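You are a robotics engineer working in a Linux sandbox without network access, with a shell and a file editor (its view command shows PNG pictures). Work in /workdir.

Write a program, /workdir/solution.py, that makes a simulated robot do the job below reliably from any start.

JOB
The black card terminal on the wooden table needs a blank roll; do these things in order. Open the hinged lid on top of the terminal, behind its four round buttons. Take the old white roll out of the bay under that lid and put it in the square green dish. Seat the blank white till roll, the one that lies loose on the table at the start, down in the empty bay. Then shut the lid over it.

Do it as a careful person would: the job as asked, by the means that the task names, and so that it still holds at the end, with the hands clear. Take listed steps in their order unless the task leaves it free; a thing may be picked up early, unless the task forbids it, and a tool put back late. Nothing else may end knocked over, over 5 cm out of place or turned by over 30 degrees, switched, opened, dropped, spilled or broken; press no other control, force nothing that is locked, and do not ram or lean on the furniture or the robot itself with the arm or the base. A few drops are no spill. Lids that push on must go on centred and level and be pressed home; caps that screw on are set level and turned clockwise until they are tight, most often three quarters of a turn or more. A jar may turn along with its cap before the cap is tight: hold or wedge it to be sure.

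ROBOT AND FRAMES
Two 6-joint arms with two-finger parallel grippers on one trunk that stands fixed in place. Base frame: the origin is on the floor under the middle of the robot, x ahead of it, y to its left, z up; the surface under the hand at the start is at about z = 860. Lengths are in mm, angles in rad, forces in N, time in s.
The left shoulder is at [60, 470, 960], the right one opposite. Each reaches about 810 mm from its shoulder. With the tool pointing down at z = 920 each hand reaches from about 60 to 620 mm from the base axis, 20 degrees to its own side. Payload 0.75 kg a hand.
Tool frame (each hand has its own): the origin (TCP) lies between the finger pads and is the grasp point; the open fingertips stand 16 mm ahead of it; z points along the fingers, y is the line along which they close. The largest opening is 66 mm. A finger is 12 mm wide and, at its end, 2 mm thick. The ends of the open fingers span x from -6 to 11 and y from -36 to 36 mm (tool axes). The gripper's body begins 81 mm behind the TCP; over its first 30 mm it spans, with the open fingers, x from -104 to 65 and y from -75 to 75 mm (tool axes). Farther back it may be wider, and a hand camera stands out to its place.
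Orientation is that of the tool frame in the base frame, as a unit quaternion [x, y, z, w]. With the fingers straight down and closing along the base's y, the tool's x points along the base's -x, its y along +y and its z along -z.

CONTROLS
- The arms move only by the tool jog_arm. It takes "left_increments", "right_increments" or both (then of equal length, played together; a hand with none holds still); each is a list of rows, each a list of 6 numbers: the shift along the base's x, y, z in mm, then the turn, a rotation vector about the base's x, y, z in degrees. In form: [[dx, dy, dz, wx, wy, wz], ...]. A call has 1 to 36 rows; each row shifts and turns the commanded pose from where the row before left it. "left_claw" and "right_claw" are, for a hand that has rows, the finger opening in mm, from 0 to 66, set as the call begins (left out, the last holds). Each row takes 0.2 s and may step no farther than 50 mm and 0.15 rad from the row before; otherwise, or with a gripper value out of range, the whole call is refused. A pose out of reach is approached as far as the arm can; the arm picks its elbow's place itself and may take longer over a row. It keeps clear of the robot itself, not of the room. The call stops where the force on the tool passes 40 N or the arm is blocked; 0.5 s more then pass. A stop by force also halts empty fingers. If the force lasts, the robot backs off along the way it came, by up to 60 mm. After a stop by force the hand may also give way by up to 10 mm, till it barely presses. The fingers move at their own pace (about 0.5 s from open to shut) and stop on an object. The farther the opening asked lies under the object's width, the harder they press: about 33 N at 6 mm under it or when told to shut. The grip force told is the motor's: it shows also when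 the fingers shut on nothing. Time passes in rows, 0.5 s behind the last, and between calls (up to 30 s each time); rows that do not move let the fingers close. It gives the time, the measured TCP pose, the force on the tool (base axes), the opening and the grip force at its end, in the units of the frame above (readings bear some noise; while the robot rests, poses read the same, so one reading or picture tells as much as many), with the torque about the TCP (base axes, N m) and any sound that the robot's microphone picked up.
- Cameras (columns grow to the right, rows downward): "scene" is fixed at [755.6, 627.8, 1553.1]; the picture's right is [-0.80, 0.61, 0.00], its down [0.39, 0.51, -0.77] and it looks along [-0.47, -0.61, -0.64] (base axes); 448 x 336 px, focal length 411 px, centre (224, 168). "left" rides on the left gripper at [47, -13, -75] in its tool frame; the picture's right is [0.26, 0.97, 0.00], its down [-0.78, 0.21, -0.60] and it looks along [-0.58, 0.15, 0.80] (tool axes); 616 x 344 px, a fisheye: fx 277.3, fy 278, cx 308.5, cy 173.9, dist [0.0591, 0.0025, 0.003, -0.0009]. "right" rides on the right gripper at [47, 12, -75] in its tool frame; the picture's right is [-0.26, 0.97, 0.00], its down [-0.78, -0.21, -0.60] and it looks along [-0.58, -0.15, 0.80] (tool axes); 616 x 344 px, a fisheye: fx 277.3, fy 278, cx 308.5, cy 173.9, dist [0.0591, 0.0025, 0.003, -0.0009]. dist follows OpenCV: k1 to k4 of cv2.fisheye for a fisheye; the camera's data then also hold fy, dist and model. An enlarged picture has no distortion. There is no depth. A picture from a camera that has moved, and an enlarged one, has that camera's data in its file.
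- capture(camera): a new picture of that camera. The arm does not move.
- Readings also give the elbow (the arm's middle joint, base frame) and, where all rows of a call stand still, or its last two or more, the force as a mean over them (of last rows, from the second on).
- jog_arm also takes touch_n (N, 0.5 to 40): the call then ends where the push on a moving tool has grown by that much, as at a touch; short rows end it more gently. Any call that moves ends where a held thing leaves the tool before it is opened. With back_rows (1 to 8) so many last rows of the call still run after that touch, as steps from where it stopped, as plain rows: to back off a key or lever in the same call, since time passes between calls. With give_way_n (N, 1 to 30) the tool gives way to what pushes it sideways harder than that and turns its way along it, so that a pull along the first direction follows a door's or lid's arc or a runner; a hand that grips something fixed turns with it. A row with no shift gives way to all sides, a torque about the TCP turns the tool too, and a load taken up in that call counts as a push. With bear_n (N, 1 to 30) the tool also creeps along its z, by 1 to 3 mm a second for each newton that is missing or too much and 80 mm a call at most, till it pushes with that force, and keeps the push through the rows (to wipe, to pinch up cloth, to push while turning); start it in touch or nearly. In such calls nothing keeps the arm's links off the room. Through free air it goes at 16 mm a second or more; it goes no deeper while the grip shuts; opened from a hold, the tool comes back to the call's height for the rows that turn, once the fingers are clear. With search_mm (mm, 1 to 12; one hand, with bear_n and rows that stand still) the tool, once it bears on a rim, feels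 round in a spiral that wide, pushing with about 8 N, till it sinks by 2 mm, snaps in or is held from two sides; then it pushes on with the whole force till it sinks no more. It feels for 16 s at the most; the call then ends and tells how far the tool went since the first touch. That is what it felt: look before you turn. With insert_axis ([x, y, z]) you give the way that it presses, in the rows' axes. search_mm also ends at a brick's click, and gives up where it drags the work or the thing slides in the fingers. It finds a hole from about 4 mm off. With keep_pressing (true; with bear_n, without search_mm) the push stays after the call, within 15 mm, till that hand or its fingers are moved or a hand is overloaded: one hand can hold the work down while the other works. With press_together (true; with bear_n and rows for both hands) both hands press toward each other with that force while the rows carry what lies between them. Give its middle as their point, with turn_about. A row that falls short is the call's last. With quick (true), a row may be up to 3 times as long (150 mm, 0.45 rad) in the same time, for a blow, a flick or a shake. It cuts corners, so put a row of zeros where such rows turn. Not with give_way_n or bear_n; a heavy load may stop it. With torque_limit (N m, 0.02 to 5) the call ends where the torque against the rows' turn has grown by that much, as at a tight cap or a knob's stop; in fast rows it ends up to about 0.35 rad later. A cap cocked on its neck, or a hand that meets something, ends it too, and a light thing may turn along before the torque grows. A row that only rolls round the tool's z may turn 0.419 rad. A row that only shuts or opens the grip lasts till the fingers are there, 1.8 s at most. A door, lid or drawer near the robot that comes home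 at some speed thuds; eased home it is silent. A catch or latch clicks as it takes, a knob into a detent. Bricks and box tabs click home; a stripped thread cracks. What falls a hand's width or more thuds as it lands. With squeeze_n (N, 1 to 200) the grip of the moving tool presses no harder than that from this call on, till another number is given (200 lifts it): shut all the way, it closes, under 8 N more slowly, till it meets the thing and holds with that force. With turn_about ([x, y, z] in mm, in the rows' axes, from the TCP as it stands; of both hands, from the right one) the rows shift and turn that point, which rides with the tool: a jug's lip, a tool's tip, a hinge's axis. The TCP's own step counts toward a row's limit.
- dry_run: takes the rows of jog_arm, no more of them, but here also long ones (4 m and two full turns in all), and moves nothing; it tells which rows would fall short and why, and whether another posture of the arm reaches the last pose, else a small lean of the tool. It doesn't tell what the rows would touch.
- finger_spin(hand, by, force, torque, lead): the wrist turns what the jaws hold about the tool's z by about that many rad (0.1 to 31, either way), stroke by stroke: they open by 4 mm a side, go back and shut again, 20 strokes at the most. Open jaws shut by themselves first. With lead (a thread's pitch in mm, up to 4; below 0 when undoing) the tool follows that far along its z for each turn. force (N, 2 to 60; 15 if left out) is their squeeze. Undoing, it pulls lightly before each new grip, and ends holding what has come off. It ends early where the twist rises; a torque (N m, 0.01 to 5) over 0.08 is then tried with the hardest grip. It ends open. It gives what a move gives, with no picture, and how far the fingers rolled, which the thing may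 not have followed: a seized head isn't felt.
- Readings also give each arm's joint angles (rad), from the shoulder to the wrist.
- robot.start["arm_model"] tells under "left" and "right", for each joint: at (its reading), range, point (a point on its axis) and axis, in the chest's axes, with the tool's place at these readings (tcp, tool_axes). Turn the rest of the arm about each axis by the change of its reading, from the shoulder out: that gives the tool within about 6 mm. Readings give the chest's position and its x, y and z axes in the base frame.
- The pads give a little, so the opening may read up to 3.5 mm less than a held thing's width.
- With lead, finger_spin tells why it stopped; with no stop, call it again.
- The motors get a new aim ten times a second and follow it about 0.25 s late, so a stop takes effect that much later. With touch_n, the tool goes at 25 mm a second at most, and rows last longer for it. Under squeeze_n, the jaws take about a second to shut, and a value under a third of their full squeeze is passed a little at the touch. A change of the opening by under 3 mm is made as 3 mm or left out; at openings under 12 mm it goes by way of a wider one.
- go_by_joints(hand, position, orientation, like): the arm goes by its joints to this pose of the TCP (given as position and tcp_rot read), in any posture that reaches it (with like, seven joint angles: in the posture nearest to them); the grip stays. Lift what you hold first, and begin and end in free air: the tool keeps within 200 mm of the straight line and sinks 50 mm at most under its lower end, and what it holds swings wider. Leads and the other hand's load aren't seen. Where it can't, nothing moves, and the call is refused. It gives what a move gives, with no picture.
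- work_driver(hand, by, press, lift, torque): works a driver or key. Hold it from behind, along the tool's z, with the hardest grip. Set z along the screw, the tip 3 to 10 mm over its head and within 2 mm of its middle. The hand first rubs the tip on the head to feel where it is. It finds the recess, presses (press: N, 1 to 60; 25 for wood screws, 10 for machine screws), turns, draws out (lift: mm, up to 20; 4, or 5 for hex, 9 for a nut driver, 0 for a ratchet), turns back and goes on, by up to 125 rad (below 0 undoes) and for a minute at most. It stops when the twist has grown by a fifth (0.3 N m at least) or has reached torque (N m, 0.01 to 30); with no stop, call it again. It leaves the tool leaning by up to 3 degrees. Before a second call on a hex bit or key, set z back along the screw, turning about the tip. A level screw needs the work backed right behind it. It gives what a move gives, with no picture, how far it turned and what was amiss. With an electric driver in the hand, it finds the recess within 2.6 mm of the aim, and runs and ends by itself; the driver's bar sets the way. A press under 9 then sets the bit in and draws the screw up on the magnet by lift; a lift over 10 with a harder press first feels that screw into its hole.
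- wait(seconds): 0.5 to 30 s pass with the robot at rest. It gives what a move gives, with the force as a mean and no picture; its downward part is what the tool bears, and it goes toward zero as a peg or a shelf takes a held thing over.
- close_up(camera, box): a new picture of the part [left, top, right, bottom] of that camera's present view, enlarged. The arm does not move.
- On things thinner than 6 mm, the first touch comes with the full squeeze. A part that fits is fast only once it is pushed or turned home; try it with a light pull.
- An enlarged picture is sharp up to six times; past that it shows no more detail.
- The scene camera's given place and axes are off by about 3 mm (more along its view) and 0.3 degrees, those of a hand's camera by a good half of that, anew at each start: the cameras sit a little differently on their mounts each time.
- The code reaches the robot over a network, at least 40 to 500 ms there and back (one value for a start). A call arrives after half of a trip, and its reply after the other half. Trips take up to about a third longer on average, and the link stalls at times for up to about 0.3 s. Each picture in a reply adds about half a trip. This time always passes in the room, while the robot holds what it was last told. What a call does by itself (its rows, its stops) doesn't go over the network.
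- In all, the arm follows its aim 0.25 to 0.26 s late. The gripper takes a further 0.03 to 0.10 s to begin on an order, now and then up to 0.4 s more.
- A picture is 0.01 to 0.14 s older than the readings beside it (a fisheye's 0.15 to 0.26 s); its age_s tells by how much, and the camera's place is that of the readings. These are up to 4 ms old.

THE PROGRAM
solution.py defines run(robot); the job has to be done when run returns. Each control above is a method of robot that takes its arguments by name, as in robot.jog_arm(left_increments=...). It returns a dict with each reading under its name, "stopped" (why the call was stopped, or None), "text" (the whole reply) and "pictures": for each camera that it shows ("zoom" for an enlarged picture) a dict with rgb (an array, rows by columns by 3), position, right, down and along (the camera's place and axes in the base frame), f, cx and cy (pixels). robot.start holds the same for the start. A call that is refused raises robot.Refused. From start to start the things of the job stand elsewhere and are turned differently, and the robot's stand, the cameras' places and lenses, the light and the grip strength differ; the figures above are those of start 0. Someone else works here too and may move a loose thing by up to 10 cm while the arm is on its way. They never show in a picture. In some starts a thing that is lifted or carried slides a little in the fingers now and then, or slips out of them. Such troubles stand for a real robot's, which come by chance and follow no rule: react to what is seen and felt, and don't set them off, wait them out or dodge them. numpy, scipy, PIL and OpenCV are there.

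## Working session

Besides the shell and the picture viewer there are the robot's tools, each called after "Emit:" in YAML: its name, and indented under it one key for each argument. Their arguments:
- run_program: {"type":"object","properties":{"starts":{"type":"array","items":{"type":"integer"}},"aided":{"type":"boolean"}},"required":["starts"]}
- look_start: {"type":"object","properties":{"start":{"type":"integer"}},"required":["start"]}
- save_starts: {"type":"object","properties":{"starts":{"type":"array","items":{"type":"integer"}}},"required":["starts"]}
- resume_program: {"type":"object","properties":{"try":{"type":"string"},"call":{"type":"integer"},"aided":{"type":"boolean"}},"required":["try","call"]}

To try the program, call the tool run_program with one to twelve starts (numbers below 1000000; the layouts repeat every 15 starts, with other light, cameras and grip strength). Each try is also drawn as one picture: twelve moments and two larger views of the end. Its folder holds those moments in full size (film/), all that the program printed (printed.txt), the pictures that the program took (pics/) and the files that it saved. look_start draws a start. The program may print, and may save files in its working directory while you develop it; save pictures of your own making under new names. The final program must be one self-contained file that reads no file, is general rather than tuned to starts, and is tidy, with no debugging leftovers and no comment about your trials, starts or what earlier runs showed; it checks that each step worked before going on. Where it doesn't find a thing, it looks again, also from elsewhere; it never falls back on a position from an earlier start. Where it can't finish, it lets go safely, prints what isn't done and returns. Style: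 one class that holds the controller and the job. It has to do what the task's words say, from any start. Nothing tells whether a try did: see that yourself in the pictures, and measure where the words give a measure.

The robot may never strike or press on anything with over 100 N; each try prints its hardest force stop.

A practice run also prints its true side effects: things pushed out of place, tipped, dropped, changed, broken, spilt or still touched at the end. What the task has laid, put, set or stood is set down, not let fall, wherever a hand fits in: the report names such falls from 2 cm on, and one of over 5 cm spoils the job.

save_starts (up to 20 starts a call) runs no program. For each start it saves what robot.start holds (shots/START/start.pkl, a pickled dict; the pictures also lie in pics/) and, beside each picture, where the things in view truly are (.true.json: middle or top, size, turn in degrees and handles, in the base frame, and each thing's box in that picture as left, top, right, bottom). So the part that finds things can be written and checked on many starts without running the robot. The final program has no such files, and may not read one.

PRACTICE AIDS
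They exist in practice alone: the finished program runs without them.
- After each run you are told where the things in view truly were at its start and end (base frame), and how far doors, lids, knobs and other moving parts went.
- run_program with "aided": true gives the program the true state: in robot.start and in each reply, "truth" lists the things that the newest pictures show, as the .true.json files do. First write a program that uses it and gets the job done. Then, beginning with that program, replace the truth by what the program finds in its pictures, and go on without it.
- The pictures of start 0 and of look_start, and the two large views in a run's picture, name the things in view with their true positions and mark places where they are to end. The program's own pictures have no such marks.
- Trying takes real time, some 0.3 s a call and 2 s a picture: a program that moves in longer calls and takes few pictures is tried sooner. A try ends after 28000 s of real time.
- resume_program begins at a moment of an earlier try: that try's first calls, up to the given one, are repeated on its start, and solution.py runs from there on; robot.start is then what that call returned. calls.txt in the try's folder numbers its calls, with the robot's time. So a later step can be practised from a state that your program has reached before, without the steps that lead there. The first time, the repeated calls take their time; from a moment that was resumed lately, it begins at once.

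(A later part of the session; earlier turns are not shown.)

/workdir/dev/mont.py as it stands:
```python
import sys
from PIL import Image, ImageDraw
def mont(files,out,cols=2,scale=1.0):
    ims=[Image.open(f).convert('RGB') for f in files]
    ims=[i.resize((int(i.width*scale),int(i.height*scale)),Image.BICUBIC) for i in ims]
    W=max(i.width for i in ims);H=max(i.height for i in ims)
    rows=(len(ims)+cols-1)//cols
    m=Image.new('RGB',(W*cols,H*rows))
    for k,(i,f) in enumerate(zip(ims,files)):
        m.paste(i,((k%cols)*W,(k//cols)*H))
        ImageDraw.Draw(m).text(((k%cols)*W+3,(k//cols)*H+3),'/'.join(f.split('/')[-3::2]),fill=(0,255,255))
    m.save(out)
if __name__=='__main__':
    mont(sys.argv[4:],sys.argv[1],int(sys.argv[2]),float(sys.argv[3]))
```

View /workdir/m.png

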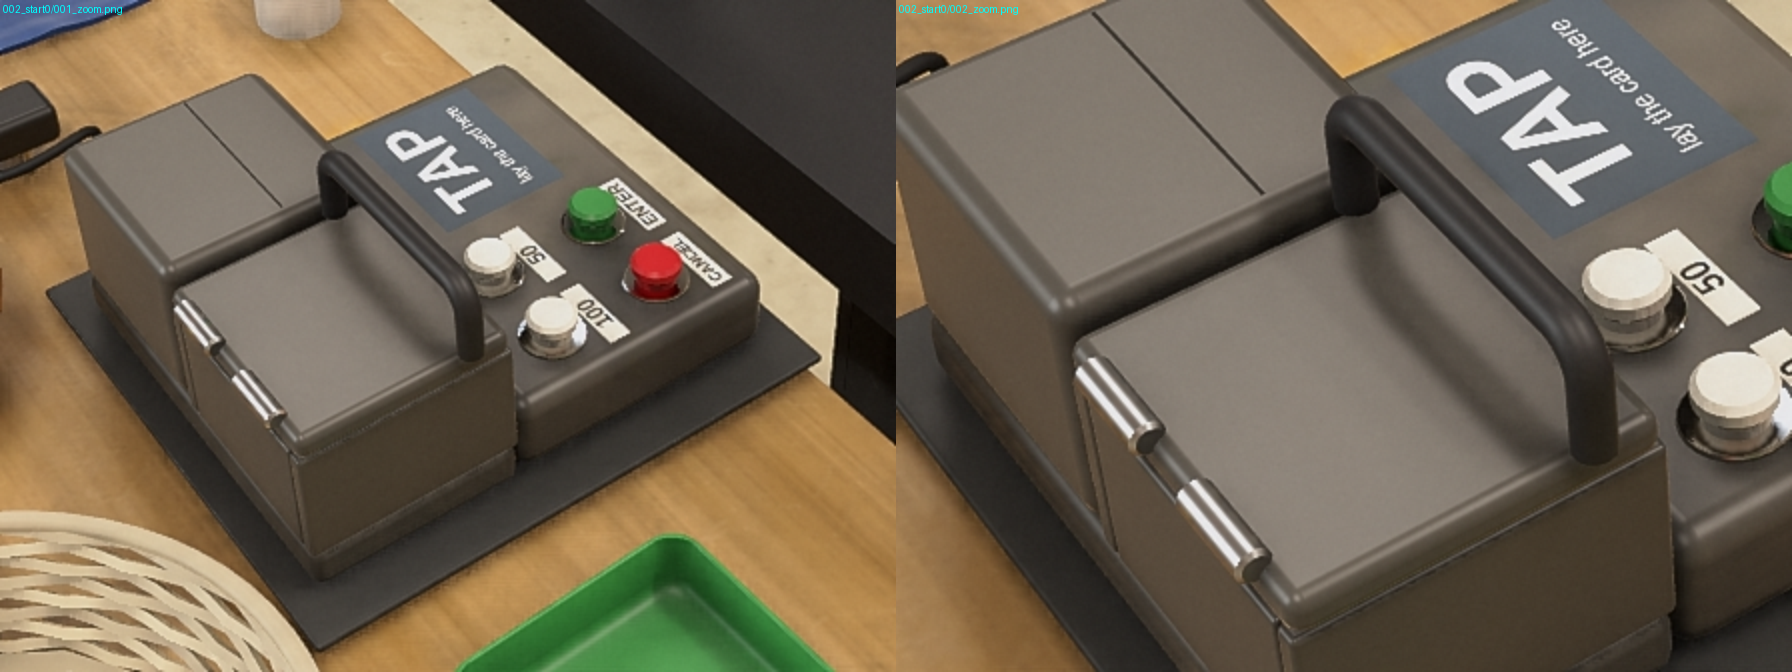

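View /workdir/m2.png

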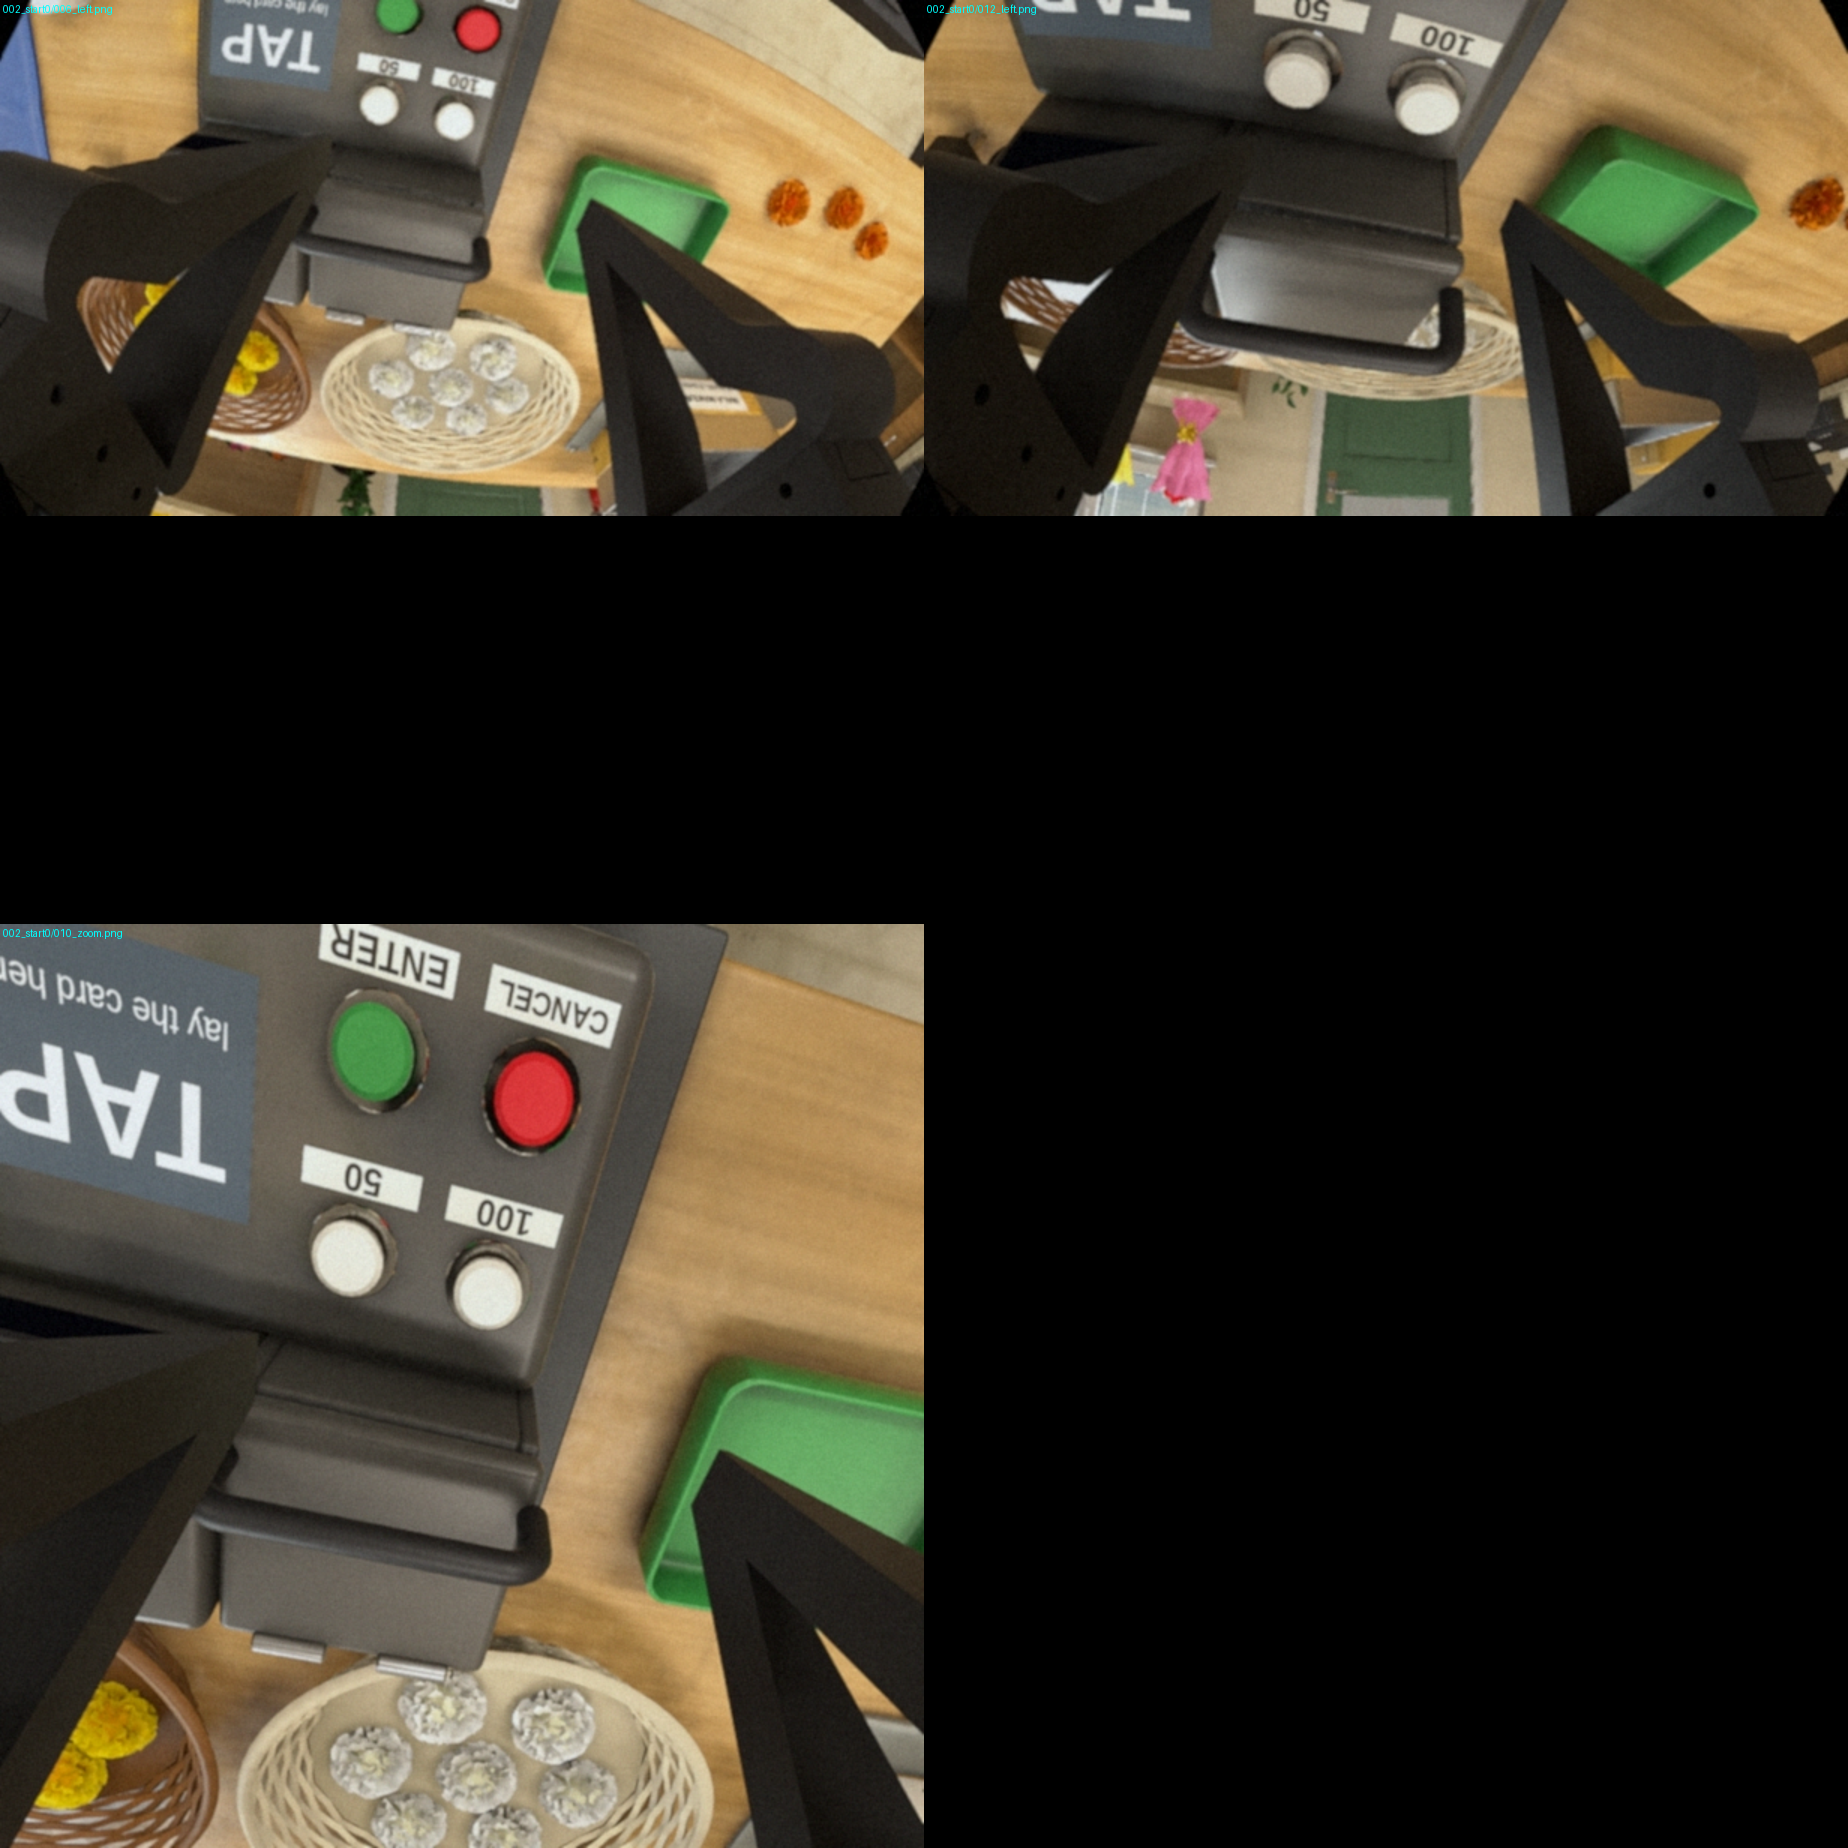

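```bash
cd /workdir; cat > dev/kin.py <<'EOF'
import numpy as np, pickle
from scipy.spatial.transform import Rotation as Rot
from scipy.optimize import least_squares
np.set_printoptions(precision=2, suppress=True, linewidth=200)
class Arm:
    def __init__(s,start,h):
        m=start['arm_model'][h]; k=[0,1,3,4,5,6]; c=np.array(start['chest position'])
        s.at=np.array(m['at'])[k]; s.rng=np.array(m['range'])[k]; s.pt=np.array(m['point'])[k]+c
        s.ax=np.array(m['axis'])[k]; s.ax/=np.linalg.norm(s.ax,axis=1)[:,None]
        s.tcp=np.array(m['tcp'])+c; s.R=Rot.from_matrix(np.array(m['tool_axes']).T).as_matrix()
    def chain(s,q):
        R=np.eye(3);t=np.zeros(3);P=[];A=[]
        for i in range(6):
            P.append(R@s.pt[i]+t);A.append(R@s.ax[i])
            Q=Rot.from_rotvec(s.ax[i]*(q[i]-s.at[i])).as_matrix()
            t=t+R@(s.pt[i]-Q@s.pt[i]);R=R@Q
        return R@s.tcp+t,R@s.R,np.array(P),np.array(A)
    def fk(s,q): return s.chain(q)[:2]
    def ik(s,p,R,q0):
        def f(q):
            a,B=s.fk(q); return np.r_[a-p,200*Rot.from_matrix(B@R.T).as_rotvec()]
        r=least_squares(f,np.clip(q0,s.rng[:,0]+1e-3,s.rng[:,1]-1e-3),bounds=(s.rng[:,0],s.rng[:,1]))
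        return r.x,np.linalg.norm(r.fun)
EOF
cat > dev/t.py <<'EOF'
import sys; sys.path.insert(0,'dev')
from kin import *
s=pickle.load(open('shots/0/start.pkl','rb'))
L=Arm(s,'left');Rr=Arm(s,'right')
for tag,rep in pickle.load(open('runs/002_start0/log.pkl','rb')):
    if 'left_position' in rep:
        q=np.array(rep['left_joint angles'])[[0,1,3,4,5,6]]
        p,R,P,A=L.chain(q)
        print(tag,q,p-rep['left_position'],np.degrees((Rot.from_matrix(R)*Rot.from_quat(rep['left_tcp_rot']).inv()).as_rotvec()),np.linalg.norm(P[4]-P[1]))
for a in (L,Rr):
  for q in ([0,0,0,0,0,0],[0.5,0,1,0,1,0]):
    p,R,P,A=a.chain(np.array(q));print(p,R,P,A,sep='\n')
EOF
python3 dev/t.py
```

```text
park [1.04 0.23 0.94 0.   1.98 1.04] [ 0.41 -0.13 -0.34] [-0.01 -0.06  0.05] 564.1217509427672
a [0.88 0.75 0.21 0.   2.19 0.88] [-0.27 -0.22 -0.03] [-0.06  0.02 -0.05] 605.8007613430109
a2 [0.88 0.76 0.2  0.   2.18 0.88] [ 0.19 -0.45 -1.  ] [ 0.1   0.05 -0.05] 605.8133751816653
b [0.87 0.77 0.2  0.   2.16 0.87] [ 0.51  0.28 -0.02] [-0.04 -0.02  0.07] 605.8185685319582
c [ 1.03  0.4   1.28 -0.38  1.3   1.09] [ 0.15  0.27 -0.69] [0.03 0.09 0.  ] 519.2552878725531
w [ 1.03  0.39  1.28 -0.38  1.29  1.09] [ 0.13  0.22 -0.03] [-0.01  0.07  0.1 ] 518.4735724946966
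z [ 1.03  0.39  1.28 -0.38  1.29  1.09] [ 0.23  0.12 -0.13] [-0.01  0.07  0.1 ] 518.4735724946966
z [ 1.03  0.39  1.28 -0.38  1.29  1.09] [ 0.09  0.52 -0.3 ] [0.04 0.1  0.1 ] 518.1599629136657
[ 119.52  469.91 1759.68]
[[ 1.  0. -0.]
 [-0.  1. -0.]
 [ 0.  0.  1.]]
[[  60.    469.9   912.  ]
 [  60.    469.9   960.  ]
 [ 119.54  469.9  1260.04]
 [ 119.65  469.85 1460.03]
 [ 119.62  469.87 1559.97]
 [ 119.53  469.89 1664.67]]
[[ 0.  0. -1.]
 [-0.  1.  0.]
 [-0.  1.  0.]
 [-0.  0. -1.]
 [ 0.  1.  0.]
 [-0.  0. -1.]]
[ 493.19  233.27 1339.  ]
[[-0.36  0.48  0.8 ]
 [ 0.2   0.88 -0.44]
 [-0.91 -0.   -0.42]]
[[  60.    469.9   912.  ]
 [  60.    469.9   960.  ]
 [ 112.25  441.35 1260.04]
 [ 259.96  360.6  1368.  ]
 [ 333.76  320.31 1422.02]
 [ 417.36  274.67 1378.53]]
[[ 0.    0.   -1.  ]
 [ 0.48  0.88  0.  ]
 [ 0.48  0.88  0.  ]
 [-0.74  0.4  -0.54]
 [ 0.48  0.88  0.  ]
 [-0.8   0.44  0.42]]
[ 119.4  -470.13 1759.69]
[[ 1. -0. -0.]
 [ 0.  1.  0.]
 [ 0. -0.  1.]]
[[  60.   -470.1   911.9 ]
 [  60.   -470.1   960.  ]
 [ 119.56 -470.14 1259.97]
 [ 119.56 -470.1  1460.01]
 [ 119.53 -470.07 1559.97]
 [ 119.5  -470.12 1664.68]]
[[ 0.  0.  1.]
 [ 0.  1.  0.]
 [ 0.  1. -0.]
 [ 0. -0.  1.]
 [ 0.  1. -0.]
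 [-0.  0.  1.]]
[ 493.23 -233.48 1339.09]
[[-0.36 -0.48  0.8 ]
 [-0.2   0.88  0.44]
 [-0.91  0.   -0.42]]
[[  60.   -470.1   911.9 ]
 [  60.   -470.1   960.  ]
 [ 112.29 -441.58 1259.97]
 [ 260.   -360.85 1368.05]
 [ 333.78 -320.51 1422.09]
 [ 417.38 -274.91 1378.54]]
[[ 0.    0.    1.  ]
 [-0.48  0.88  0.  ]
 [-0.48  0.88 -0.  ]
 [ 0.74  0.4   0.54]
 [-0.48  0.88 -0.  ]
 [ 0.8   0.44 -0.42]]
```

```bash
cd /workdir; cat > dev/cam.py <<'EOF'
import numpy as np, pickle, json, cv2
np.set_printoptions(precision=1, suppress=True, linewidth=200)
def load(path):
    c=json.load(open(path+'.json')); c={k:(np.array(v) if isinstance(v,list) else v) for k,v in c.items()}
    c['rgb']=cv2.imread(path+'.png')[...,::-1].copy(); return c
def axes(c): 
    M=np.array([c['right'],c['down'],c['along']],float); u,_,v=np.linalg.svd(M); return u@v
def proj(c,P):
    Q=(np.atleast_2d(P)-c['position'])@axes(c).T
    if c.get('model')=='fisheye':
        r=np.hypot(Q[:,0],Q[:,1]); th=np.arctan2(r,Q[:,2]); k=c['dist']
        d=th*(1+k[0]*th**2+k[1]*th**4+k[2]*th**6+k[3]*th**8)/np.maximum(r,1e-9)
        return np.c_[c['cx']+c['f']*Q[:,0]*d,c['cy']+c['fy']*Q[:,1]*d]
    return np.c_[c['cx']+c['f']*Q[:,0]/Q[:,2],c['cy']+c['f']*Q[:,1]/Q[:,2]]
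def ray(c,u,v):
    if c.get('model')=='fisheye':
        x=(u-c['cx'])/c['f'];y=(v-c['cy'])/c['fy'];d=np.hypot(x,y);th=d;k=c['dist']
        for _ in range(20): th=d/(1+k[0]*th**2+k[1]*th**4+k[2]*th**6+k[3]*th**8)
        r=np.array([np.sin(th)*x/d,np.sin(th)*y/d,np.cos(th)])
    else: r=np.array([(u-c['cx'])/c['f'],(v-c['cy'])/c['f'],1])
    return axes(c).T@r/np.linalg.norm(r)
def hit(c,u,v,ax,val):
    r=ray(c,u,v); return c['position']+r*(val-c['position'][ax])/r[ax]
EOF
cat > dev/t.py <<'EOF'
import sys; sys.path.insert(0,'dev')
from cam import *
c=load('runs/002_start0/pics/002_zoom'); c1=load('runs/002_start0/pics/001_zoom')
print(proj(c,[[405,50,925],[405,100,925],[467,76,998],[550,76,964]])*2+[896,0])
H=lambda u,v,a,b: print(hit(c,(u-896)/2,v/2,a,b))
H(1627,277,2,925);H(1736,383,2,925)
print('handle');H(1350,120,0,467);H(1355,205,0,467);H(1592,350,0,467);H(1594,452,0,467);H(1480,235,0,467);H(1500,222,0,467);H(1468,252,0,467)
print('lid');H(1078,345,2,966);H(1292,598,2,966);H(1655,412,2,966)
print('hinge');H(1092,367,0,550);H(1148,440,0,550);H(1192,492,0,550);H(1254,568,0,550)
H=lambda u,v,a,b: print(hit(c1,(u)/2,v/2,a,b))
print('mat');H(46,290,2,863);H(316,648,2,863);H(822,357,2,863)
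print('btn');H(592,204,2,925);H(657,261,2,925);H(490,255,2,925);H(552,316,2,925)
print('block');H(65,152,2,970);H(252,73,2,970);H(168,270,2,970)
EOF
python3 dev/t.py
```

```text
[[1611.4  282.2]
 [1720.2  388.1]
 [1441.4  225.5]
 [1150.3  477.6]]
[400.6  50.8 925. ]
[400.7 101.  925. ]
handle
[ 467.    34.3 1002.9]
[467.   30.9 972.6]
[ 467.   141.8 1007.5]
[467.  139.3 972.5]
[ 467.    94.7 1008.5]
[ 467.   104.9 1019.9]
[467.   88.  998.1]
lid
[543.5  27.6 966. ]
[543.1 130.5 966. ]
[444.9 131.6 966. ]
hinge
[550.   52.2 981.6]
[550.   79.1 979.1]
[550.  100.2 979.4]
[550.  128.5 978.8]
mat
[ 557.1 -119.3  863. ]
[558.3 149.6 863. ]
[278.7 151.6 863. ]
btn
[341.7  51.3 925. ]
[341.4 101.7 925. ]
[400.7  51.3 925. ]
[401.1 101.5 925. ]
block
[542.4 -83.2 970. ]
[445.3 -83.6 970. ]
[541.1  16.7 970. ]
```

```bash
cd /workdir; cat > dev/t.py <<'EOF'
import sys; sys.path.insert(0,'dev')
from cam import *
B=np.array([[345,50,925],[345,100,925],[405,50,925],[405,100,925],[467,28,998],[467,124,998],[550,24,964],[550,128,964],[342,-251,900],[478,286,865]],float)
out=[]
for n in ['000_left','000_right','006_left','012_left']:
    c=load('runs/002_start0/pics/'+n); im=cv2.resize(c['rgb'][...,::-1],None,fx=1.5,fy=1.5)
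    for u,v in proj(c,B): cv2.circle(im,(int(u*1.5),int(v*1.5)),3,(255,0,255),-1)
    out.append(im)
cv2.imwrite('m.png',np.vstack([np.hstack(out[:2]),np.hstack(out[2:])]))
EOF
python3 dev/t.py
```

```text
(no output)
```

View /workdir/m.png

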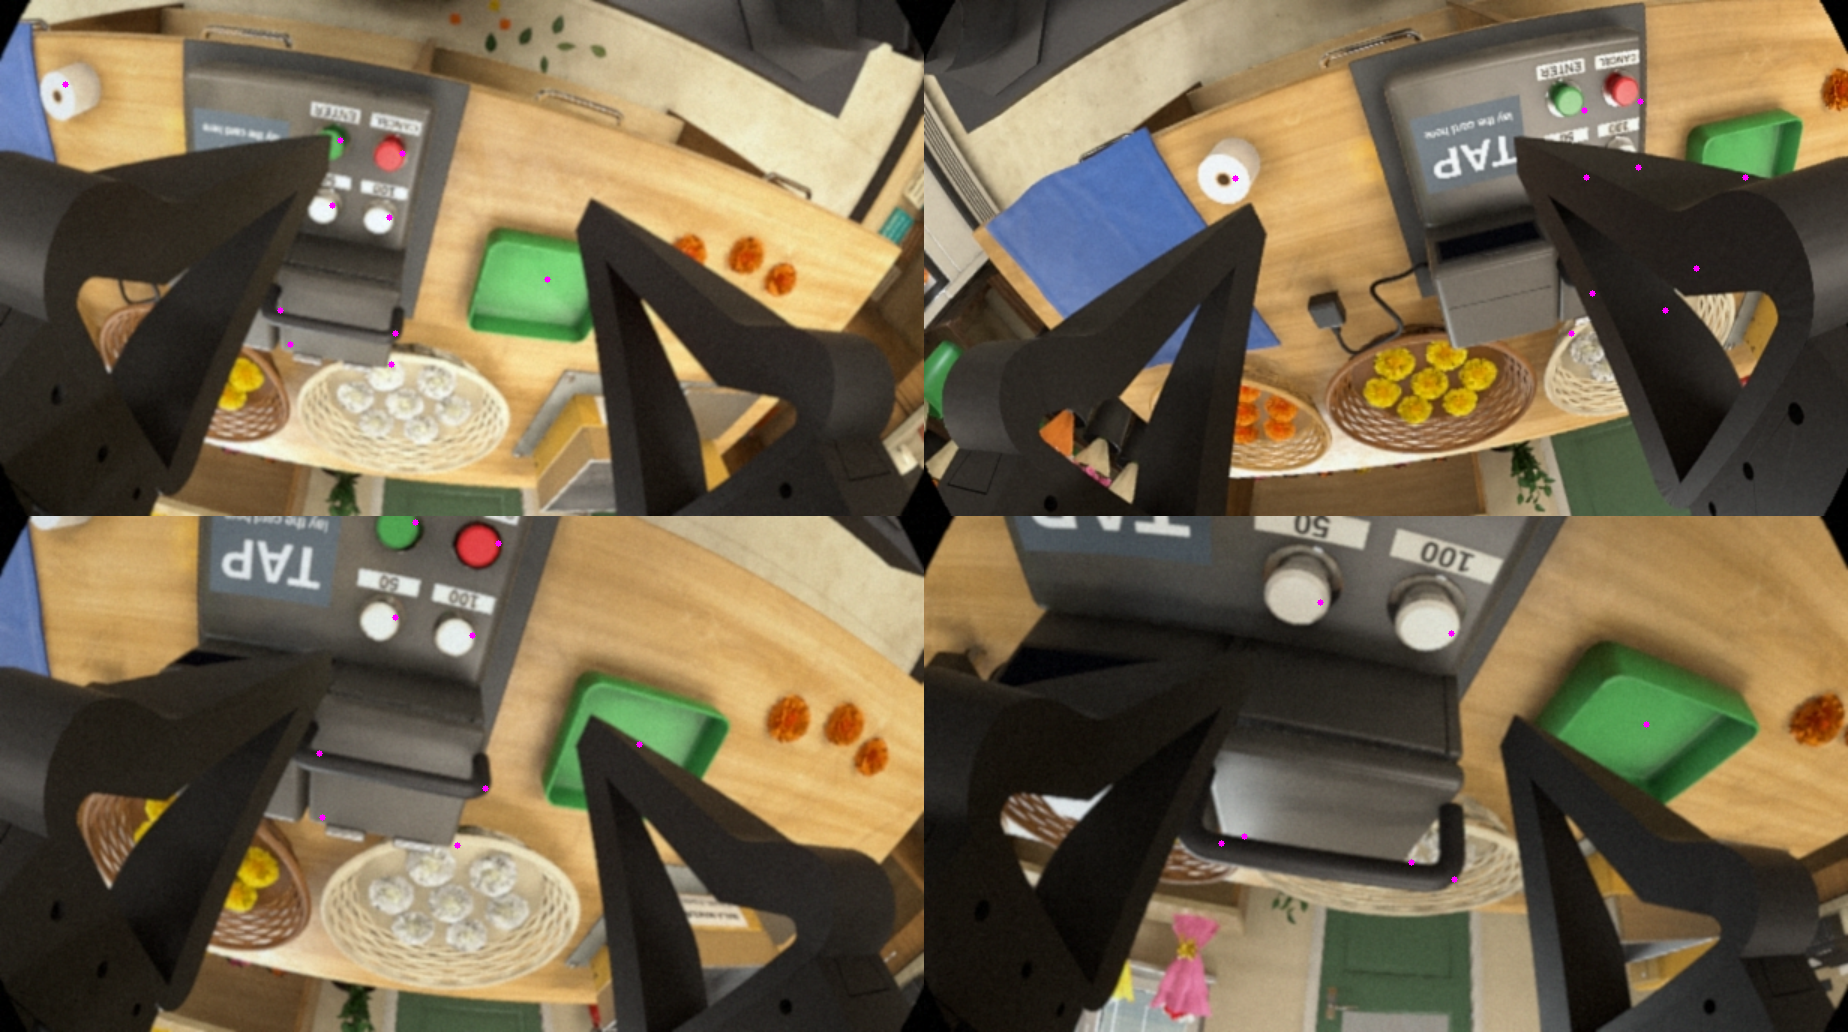

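```bash
cd /workdir; cat > dev/t.py <<'EOF'
import sys; sys.path.insert(0,'dev')
from kin import *
s=pickle.load(open('shots/0/start.pkl','rb'))
L=Arm(s,'left')
def frame(z,xhint):
    z=np.array(z,float);z/=np.linalg.norm(z);x=np.array(xhint,float);x-=z*(x@z);x/=np.linalg.norm(x);return np.c_[x,np.cross(z,x),z]
for off in [(0,0),(50,-50),(0,-100),(0,50)]:
  for xh in ([0,0,1],[0,0,-1]):
    q=np.array([0.4,0.3,1.3,1,1,0])
    print(off,xh)
    for a in [0,25,50,75,100]:
        Q=Rot.from_euler('y',a,degrees=True).as_matrix()
        p=np.array([550+off[0],124+off[1],964])+Q@[-83,0,22]
        R=Q@frame([0,-1,-0.1],xh)
        best=None
        for q0 in [q,[0.4,0.3,1.3,-1,1,0],[0.4,0.3,1.3,1,1,2],[0.4,0.3,1.3,1,1,-2]]:
            qq,e=L.ik(p,R,np.array(q0))
            if best is None or e<best[1]-1: best=(qq,e)
        q,e=best
        print('  ',a,p,q,round(e,1),L.chain(q)[2][2])
EOF
python3 dev/t.py
```

```text
(0, 0) [0, 0, 1]
   0 [467. 124. 986.] [0.35 0.51 1.73 1.71 1.24 0.89] 0.0 [ 246.51  402.46 1192.88]
   25 [ 484.07  124.   1019.02] [0.33 0.52 1.6  1.64 1.28 1.47] 0.0 [ 249.12  405.54 1191.64]
   50 [ 513.5   124.   1041.72] [0.3  0.59 1.39 1.6  1.34 2.03] 0.0 [ 266.87  404.94 1175.76]
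   75 [ 549.77  124.   1049.87] [0.28 0.73 1.15 1.6  1.39 2.57] 0.0 [ 293.94  402.24 1145.1 ]
   100 [ 586.08  124.   1041.92] [ 0.26  0.9   0.88 -1.52 -1.41 -0.04] 0.0 [ 322.3   399.18 1100.58]
(0, 0) [0, 0, -1]
   0 [467. 124. 986.] [ 0.35  0.51  1.73  1.71  1.24 -2.25] 0.0 [ 246.35  402.5  1193.02]
   25 [ 484.07  124.   1019.02] [ 0.33  0.52  1.6   1.64  1.28 -1.67] 0.0 [ 249.06  405.56 1191.7 ]
   50 [ 513.5   124.   1041.72] [ 0.3   0.59  1.39  1.6   1.34 -1.11] 0.0 [ 266.92  404.93 1175.71]
   75 [ 549.77  124.   1049.87] [ 0.28  0.73  1.15  1.6   1.39 -0.57] 0.0 [ 294.1   402.22 1144.89]
   100 [ 586.08  124.   1041.92] [ 0.26  0.9   0.88  1.62  1.41 -0.04] 0.0 [ 322.37  399.15 1100.44]
(50, -50) [0, 0, 1]
   0 [517.  74. 986.] [0.41 0.69 1.4  1.69 1.17 1.05] 0.0 [ 277.39  376.11 1153.69]
   25 [ 534.07   74.   1019.02] [0.39 0.72 1.23 1.61 1.22 1.64] 0.0 [ 284.09  378.31 1146.98]
   50 [ 563.5    74.   1041.72] [0.36 0.83 0.95 1.57 1.28 2.24] 0.0 [ 304.64  376.89 1118.33]
   75 [ 599.77   74.   1049.87] [0.34 1.08 0.47 1.54 1.33 2.91] 0.0 [ 335.96  372.54 1049.08]
   100 [ 636.08   74.   1041.92] [ 0.33  1.22  0.25 -1.58 -1.28  0.27] 19.2 [ 346.48  373.36 1006.67]
(50, -50) [0, 0, -1]
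   0 [517.  74. 986.] [ 0.41  0.69  1.4   1.69  1.17 -2.09] 0.0 [ 277.26  376.14 1153.84]
   25 [ 534.07   74.   1019.02] [ 0.39  0.72  1.23  1.61  1.22 -1.5 ] 0.0 [ 284.07  378.32 1147.01]
   50 [ 563.5    74.   1041.72] [ 0.36  0.83  0.95  1.57  1.28 -0.9 ] 0.0 [ 304.74  376.88 1118.17]
   75 [ 599.77   74.   1049.87] [ 0.34  1.08  0.46  1.54  1.33 -0.23] 0.0 [ 336.23  372.47 1048.15]
   100 [ 636.08   74.   1041.92] [0.33 1.22 0.25 1.57 1.28 0.27] 19.3 [ 346.47  373.35 1006.67]
(0, -100) [0, 0, 1]
   0 [467.  24. 986.] [0.55 0.63 1.52 1.8  1.06 0.97] 0.0 [ 251.49  353.61 1168.27]
   25 [ 484.07   24.   1019.02] [0.52 0.64 1.37 1.7  1.1  1.56] 0.0 [ 256.98  357.31 1165.16]
   50 [ 513.5    24.   1041.72] [0.49 0.73 1.15 1.64 1.16 2.14] 0.0 [ 275.6   356.18 1144.8 ]
   75 [ 549.77   24.   1049.87] [0.45 0.88 0.85 1.6  1.21 2.71] 0.0 [ 302.63  352.04 1104.24]
   100 [ 586.08   24.   1041.92] [ 0.43  1.17  0.35 -1.57 -1.24  0.22] 0.0 [ 332.8   346.35 1022.31]
(0, -100) [0, 0, -1]
   0 [467.  24. 986.] [ 0.55  0.63  1.52  1.8   1.06 -2.17] 0.0 [ 251.36  353.66 1168.41]
   25 [ 484.07   24.   1019.02] [ 0.52  0.64  1.37  1.7   1.1  -1.58] 0.0 [ 256.94  357.33 1165.21]
   50 [ 513.5    24.   1041.72] [ 0.49  0.73  1.15  1.63  1.16 -1.  ] 0.0 [ 275.68  356.17 1144.71]
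   75 [ 549.77   24.   1049.87] [ 0.45  0.89  0.85  1.6   1.22 -0.43] 0.0 [ 302.81  352.   1103.91]
   100 [ 586.08   24.   1041.92] [0.43 1.17 0.34 1.57 1.24 0.23] 0.0 [ 332.93  346.28 1021.59]
(0, 50) [0, 0, 1]
   0 [467. 174. 986.] [0.23 0.47 1.8  1.65 1.33 0.87] 0.0 [ 244.58  425.84 1199.91]
   25 [ 484.07  174.   1019.02] [0.22 0.48 1.66 1.59 1.37 1.44] 0.0 [ 246.18  428.07 1199.07]
   50 [ 513.5   174.   1041.72] [0.2  0.55 1.47 1.57 1.43 2.  ] 0.0 [ 263.78  427.65 1184.18]
   75 [ 549.77  174.   1049.87] [0.19 0.68 1.23 1.58 1.47 2.54] 0.0 [ 291.15  425.76 1155.42]
   100 [ 586.08  174.   1041.92] [0.18 0.84 0.98 1.61 1.5  3.05] 0.2 [ 319.7   423.64 1114.87]
(0, 50) [0, 0, -1]
   0 [467. 174. 986.] [ 0.23  0.47  1.8   1.65  1.33 -2.27] 0.0 [ 244.4   425.86 1200.05]
   25 [ 484.07  174.   1019.02] [ 0.22  0.48  1.66  1.59  1.37 -1.7 ] 0.0 [ 246.1   428.08 1199.13]
   50 [ 513.5   174.   1041.72] [ 0.2   0.55  1.46  1.57  1.43 -1.14] 0.0 [ 263.83  427.65 1184.14]
   75 [ 549.77  174.   1049.87] [ 0.19  0.68  1.23  1.58  1.48 -0.6 ] 0.0 [ 291.3   425.75 1155.23]
   100 [ 586.08  174.   1041.92] [ 0.18  0.85  0.98  1.61  1.5  -0.08] 0.0 [ 320.02  423.6  1114.32]
```

```bash
cd /workdir; cat > dev/base.py <<'EOF'
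import numpy as np, pickle, json
from scipy.spatial.transform import Rotation as Rot
np.set_printoptions(precision=1, suppress=True, linewidth=200)
DOWN = Rot.from_quat([0,1,0,0])
def frame(z,xhint):
    z=np.array(z,float);z/=np.linalg.norm(z);x=np.array(xhint,float);x-=z*(x@z);x/=np.linalg.norm(x);return Rot.from_matrix(np.c_[x,np.cross(z,x),z])
class X:
    def __init__(s, robot):
        s.r = robot; s.last = robot.start; s.log=[]; s.T={}
        s.cmd={h:s.pose(h) for h in ('left','right')}
        s.rec('start',robot.start)
    def pose(s,h):
        return np.array(s.last[h+'_position'],float), Rot.from_quat(s.last[h+'_tcp_rot'])
    def rec(s,tag,rep):
        if 'left_position' in rep: s.last=rep
        for t in rep.get('truth',[]): s.T[t['name']]=t
        s.log.append((tag,{k:v for k,v in rep.items() if k!='pictures'},dict(s.cmd)))
        return rep
    def rows(s,p0,R0,p,R,step=30,astep=0.12):
        d=np.array(p,float)-p0; w=(R*R0.inv()).as_rotvec()
        n=int(max(1,np.ceil(np.linalg.norm(d)/step),np.ceil(np.linalg.norm(w)/astep)))
        return [list(map(float,np.r_[d/n,np.degrees(w)/n]))]*n
    def path(s,h,poses,claw=None,step=30,astep=0.12,tag='',hold=0,**kw):
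        p0,R0=s.cmd[h]; rows=[]
        for p,R in poses:
            if R is None: R=R0
            p=np.array(p,float)
            rows+=s.rows(p0,R0,p,R,step,astep); p0,R0=p,R
        rows+=[[0]*6]*hold
        s.cmd[h]=(p0,R0)
        while rows:
            a={h+'_increments':rows[:36]}; rows=rows[36:]
            if claw is not None: a[h+'_claw']=claw
            rep=s.rec(tag,s.r.jog_arm(**a,**kw))
            if rep['stopped']: break
        p1,R1=s.pose(h)
        extra=[l for l in rep['text'].split('\n') if not l.startswith(('left_','right_','chest','time_s')) and 'joints allow' not in l]
        print(tag,h,'aim',p0,'err',p1-p0,'rot',np.degrees((R1*R0.inv()).as_rotvec()),'F',rep[h+'_force'],'w',rep[h+'_width'],rep[h+'_finger_force'],'q',np.round(rep[h+'_joint angles'],2).tolist(),'t',rep['time_s'],rep['stopped'],extra)
        if rep['stopped']: s.cmd[h]=(p1,R1)
        return rep
    def go(s,h,p,R=None,**kw): return s.path(h,[(p,R)],**kw)
    def grip(s,h,w,**kw): return s.path(h,[s.cmd[h]],claw=w,hold=3,tag='grip',**kw)
    def cap(s,c): return s.rec('cap',s.r.capture(camera=c))
    def zoom(s,P,size=250):
        c=s.r.start['pictures']['scene'] if not hasattr(s,'sc') else s.sc
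        d=np.array(P)-c['position'];z=d@c['along'];u=c['cx']+c['f']*(d@c['right'])/z;v=c['cy']+c['f']*(d@c['down'])/z;r=c['f']*size/z/2
        return s.rec('zoom',s.r.close_up(camera='scene',box=[int(max(0,u-r)),int(max(0,v-r*.75)),int(min(448,u+r)),int(min(336,v+r*.75))]))
    def lid(s):
        print('   LID',s.T['card terminal lid']['now'])
    def save(s,name='log.pkl'):
        pickle.dump(s.log,open(name,'wb'))
EOF
cat > dev/e2.py <<'EOF'
def run(robot):
    x=X(robot)
    lid=x.T['card terminal lid']; piv=np.array([lid['pivot'][0],lid['handles'][0][1],964.])
    x.go('right',[280,-350,1156],DOWN,tag='park')
    def arc(a,rel=(-83,46,22),tilt=0.2):
        Q=Rot.from_euler('y',a,degrees=True)
        return piv+Q.apply(rel), Q*frame([0,-1,-tilt],[0,0,1])
    p,R=arc(0)
    x.go('left',[350,200,1120],frame([0,-0.3,-1],[-0.7,-0.7,0]),tag='via')
    x.go('left',p+[0,90,60],R,tag='pre')
    x.cap('left');x.zoom(p,350)
    x.go('left',p+[0,40,8],R,tag='pre2',claw=45)
    x.cap('left');x.zoom(p)
    x.go('left',p,R,tag='at',step=10)
    x.cap('left');x.zoom(p,200)
    x.save()
EOF
cat dev/base.py dev/e2.py > solution.py
```

```text
(no output)
```

Emit:
run_program:
  starts: [0]
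  aided: true

```text
start 0: the program ran to its end; ended at 10 s after 11 calls; force stops 0; side effects: none; picture: runs/003_start0/film.png
truly, at the start (base frame, mm): card terminal lid middle [494.0, 76.0, 962.0], turned to -0.0 degrees (shut 0.0, open 100.0); foam dish middle [478.0, 286.0, 877.0], turned 92.0 degrees; till roll middle [342.0, -251.0, 880.0], turned 180.0 degrees; card terminal cancel button middle [345.0, 100.0, 921.0], slid to -0.0 (shut 0.0, open 6.0); card terminal enter button middle [345.0, 50.0, 921.0], slid to -0.0 (shut 0.0, open 6.0); card terminal hundred button middle [405.0, 100.0, 921.0], slid to -0.0 (shut 0.0, open 6.0); card terminal fifty button middle [405.0, 50.0, 921.0], slid to -0.0 (shut 0.0, open 6.0); card terminal middle [425.0, 20.0, 915.0], turned -90.0 degrees; card terminal cord middle [546.0, -160.0, 898.0]; card terminal plug middle [530.0, -220.0, 881.0], turned 90.0 degrees
truly, at the end (base frame, mm): card terminal lid middle [494.0, 76.0, 962.0], turned to -0.0 degrees (shut 0.0, open 100.0); foam dish middle [478.0, 286.0, 877.0], turned 92.0 degrees; till roll middle [342.0, -251.0, 880.0], turned 180.0 degrees; card terminal hundred button middle [405.0, 100.0, 921.0], slid to -0.0 (shut 0.0, open 6.0); card terminal fifty button middle [405.0, 50.0, 921.0], slid to -0.0 (shut 0.0, open 6.0); card terminal cancel button middle [345.0, 100.0, 921.0], slid to -0.0 (shut 0.0, open 6.0); card terminal middle [425.0, 20.0, 915.0], turned -90.0 degrees; card terminal enter button middle [345.0, 50.0, 921.0], slid to -0.0 (shut 0.0, open 6.0); chrysanthemum head middle [668.0, 135.0, 879.0], turned -16.0 degrees; chrysanthemum head middle [668.0, 205.0, 879.0], turned -156.0 degrees; cane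 basket middle [730.0, 170.0, 889.0], turned 90.0 degrees; chrysanthemum head middle [730.0, 97.0, 879.0], turned -162.0 degrees; chrysanthemum head middle [729.0, 170.0, 879.0], turned 84.0 degrees; garland table tissue drawer middle [494.0, 301.0, 734.0], slid to 0.0 (shut 0.0, open 330.0); card terminal cord middle [546.0, -160.0, 898.0]; marigold head middle [668.0, -104.0, 879.0], turned -113.0 degrees
truly, parts that move: card terminal lid turns from 0 (shut) to 100 (open) degrees: -0 at the start, -0 to -0 on the way, -0 at the end; card terminal cancel button slides from 0 (shut) to 6 (open) mm: -0 at the start, -0 to -0 on the way, -0 at the end; card terminal enter button slides from 0 (shut) to 6 (open) mm: -0 at the start, -0 to -0 on the way, -0 at the end; card terminal hundred button slides from 0 (shut) to 6 (open) mm: -0 at the start, -0 to -0 on the way, -0 at the end; card terminal fifty button slides from 0 (shut) to 6 (open) mm: -0 at the start, -0 to -0 on the way, -0 at the end; garland table tissue drawer slides from 0 (shut) to 330 (open) mm: 0 at the start, 0 to 0 on the way, 0 at the end
park right aim [ 280. -350. 1156.] err [3.8 1.4 3.1] rot [0.3 0.3 0. ] F [8.8, 5.0, 6.7] w 65.9 0.1 q [0.49, -0.29, 0.0, 1.54, 0.01, 1.89, 0.49] t 2.4 None []
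via left aim [ 350.  200. 1120.] err [ 1.9 -0.1 -6.2] rot [ 1.4  0.5 -0.1] F [15.5, -11.9, 9.7] w 65.9 0.1 q [0.64, 0.03, 0.0, 1.38, 0.22, 1.58, 1.42] t 4.3 None []
pre left aim [ 467.  212. 1046.] err [-1.   2.2  3.4] rot [ 1.6 -0.1  0.7] F [3.1, -1.7, 5.6] w 65.9 0.1 q [0.15, 0.28, 0.0, 1.76, 1.44, 1.33, 1.13] t 7.3 None []
pre2 left aim [467. 162. 994.] err [0.5 5.9 5.6] rot [1.1 0.  1. ] F [3.7, 0.2, 4.7] w 45.1 0.0 q [0.26, 0.4, 0.0, 1.78, 1.55, 1.22, 1.0] t 8.6 None []
at left aim [467. 122. 986.] err [-3.9  5.6  0.3] rot [1.4 0.8 0.8] F [-14.3, 6.5, 2.5] w 45.1 0.0 q [0.35, 0.45, 0.0, 1.75, 1.6, 1.15, 1.0] t 10.3 None []
```

```bash
cd /workdir; P=runs/003_start0/pics; ls $P/*.png; python3 dev/mont.py m.png 3 1 $P/00[1-9]_left.png $P/01*_left.png $P/*zoom.png
```

```text
runs/003_start0/pics/000_left.png
runs/003_start0/pics/000_right.png
runs/003_start0/pics/000_scene.png
runs/003_start0/pics/005_left.png
runs/003_start0/pics/006_zoom.png
runs/003_start0/pics/008_left.png
runs/003_start0/pics/009_zoom.png
runs/003_start0/pics/011_left.png
runs/003_start0/pics/012_zoom.png
```

View /workdir/m.png

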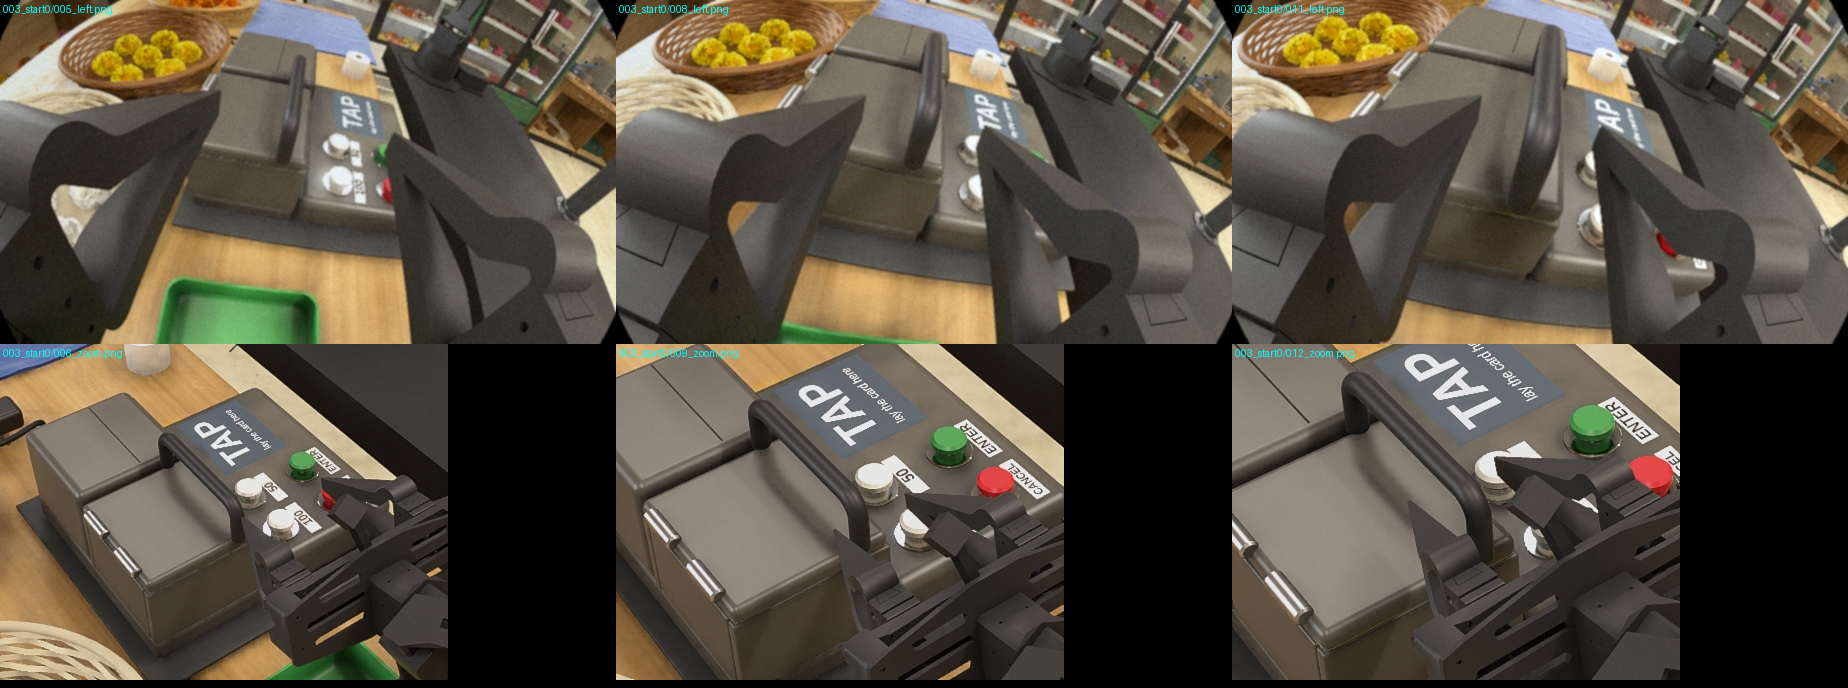

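```bash
cd /workdir; cat >> dev/e2.py <<'EOF'
    x.grip('left',0)
    x.cap('left');x.zoom(p,200);x.lid()
    for a in (5,10,20,35,50):
        x.path('left',[arc(a)],step=6,tag='arc%d'%a)
        x.zoom(piv,300);x.lid()
    x.cap('left')
    x.grip('left',22)
    x.rec('w',robot.wait(seconds=1.5))
    x.zoom(piv,300);x.lid()
    x.grip('left',0)
    for a in (65,80,90,100):
        x.path('left',[arc(a)],step=6,tag='arc%d'%a)
        x.zoom(piv,300);x.lid()
    x.cap('left')
    x.grip('left',30)
    p,R=arc(100)
    x.go('left',p+[0,50,10],R,tag='out')
    x.zoom(piv,300);x.lid()
    x.go('left',[430,230,1100],frame([0,-1,-0.7],[0,0,1]),tag='look',claw=66)
    x.cap('left')
    x.go('left',[450,140,1060],frame([0.3,-0.5,-1],[0,-1,0]),tag='look')
    x.cap('left')
    x.rec('zoom',robot.close_up(camera='left',box=[170,30,450,310]))
    x.go('left',[330,250,1120],frame([0.3,-0.3,-1],[0,-1,0]),tag='away')
    x.zoom(piv+[-50,0,-20],200);x.lid()
    print(x.T)
    x.save()
EOF
cat dev/base.py dev/e2.py > solution.py
```

```text
(no output)
```

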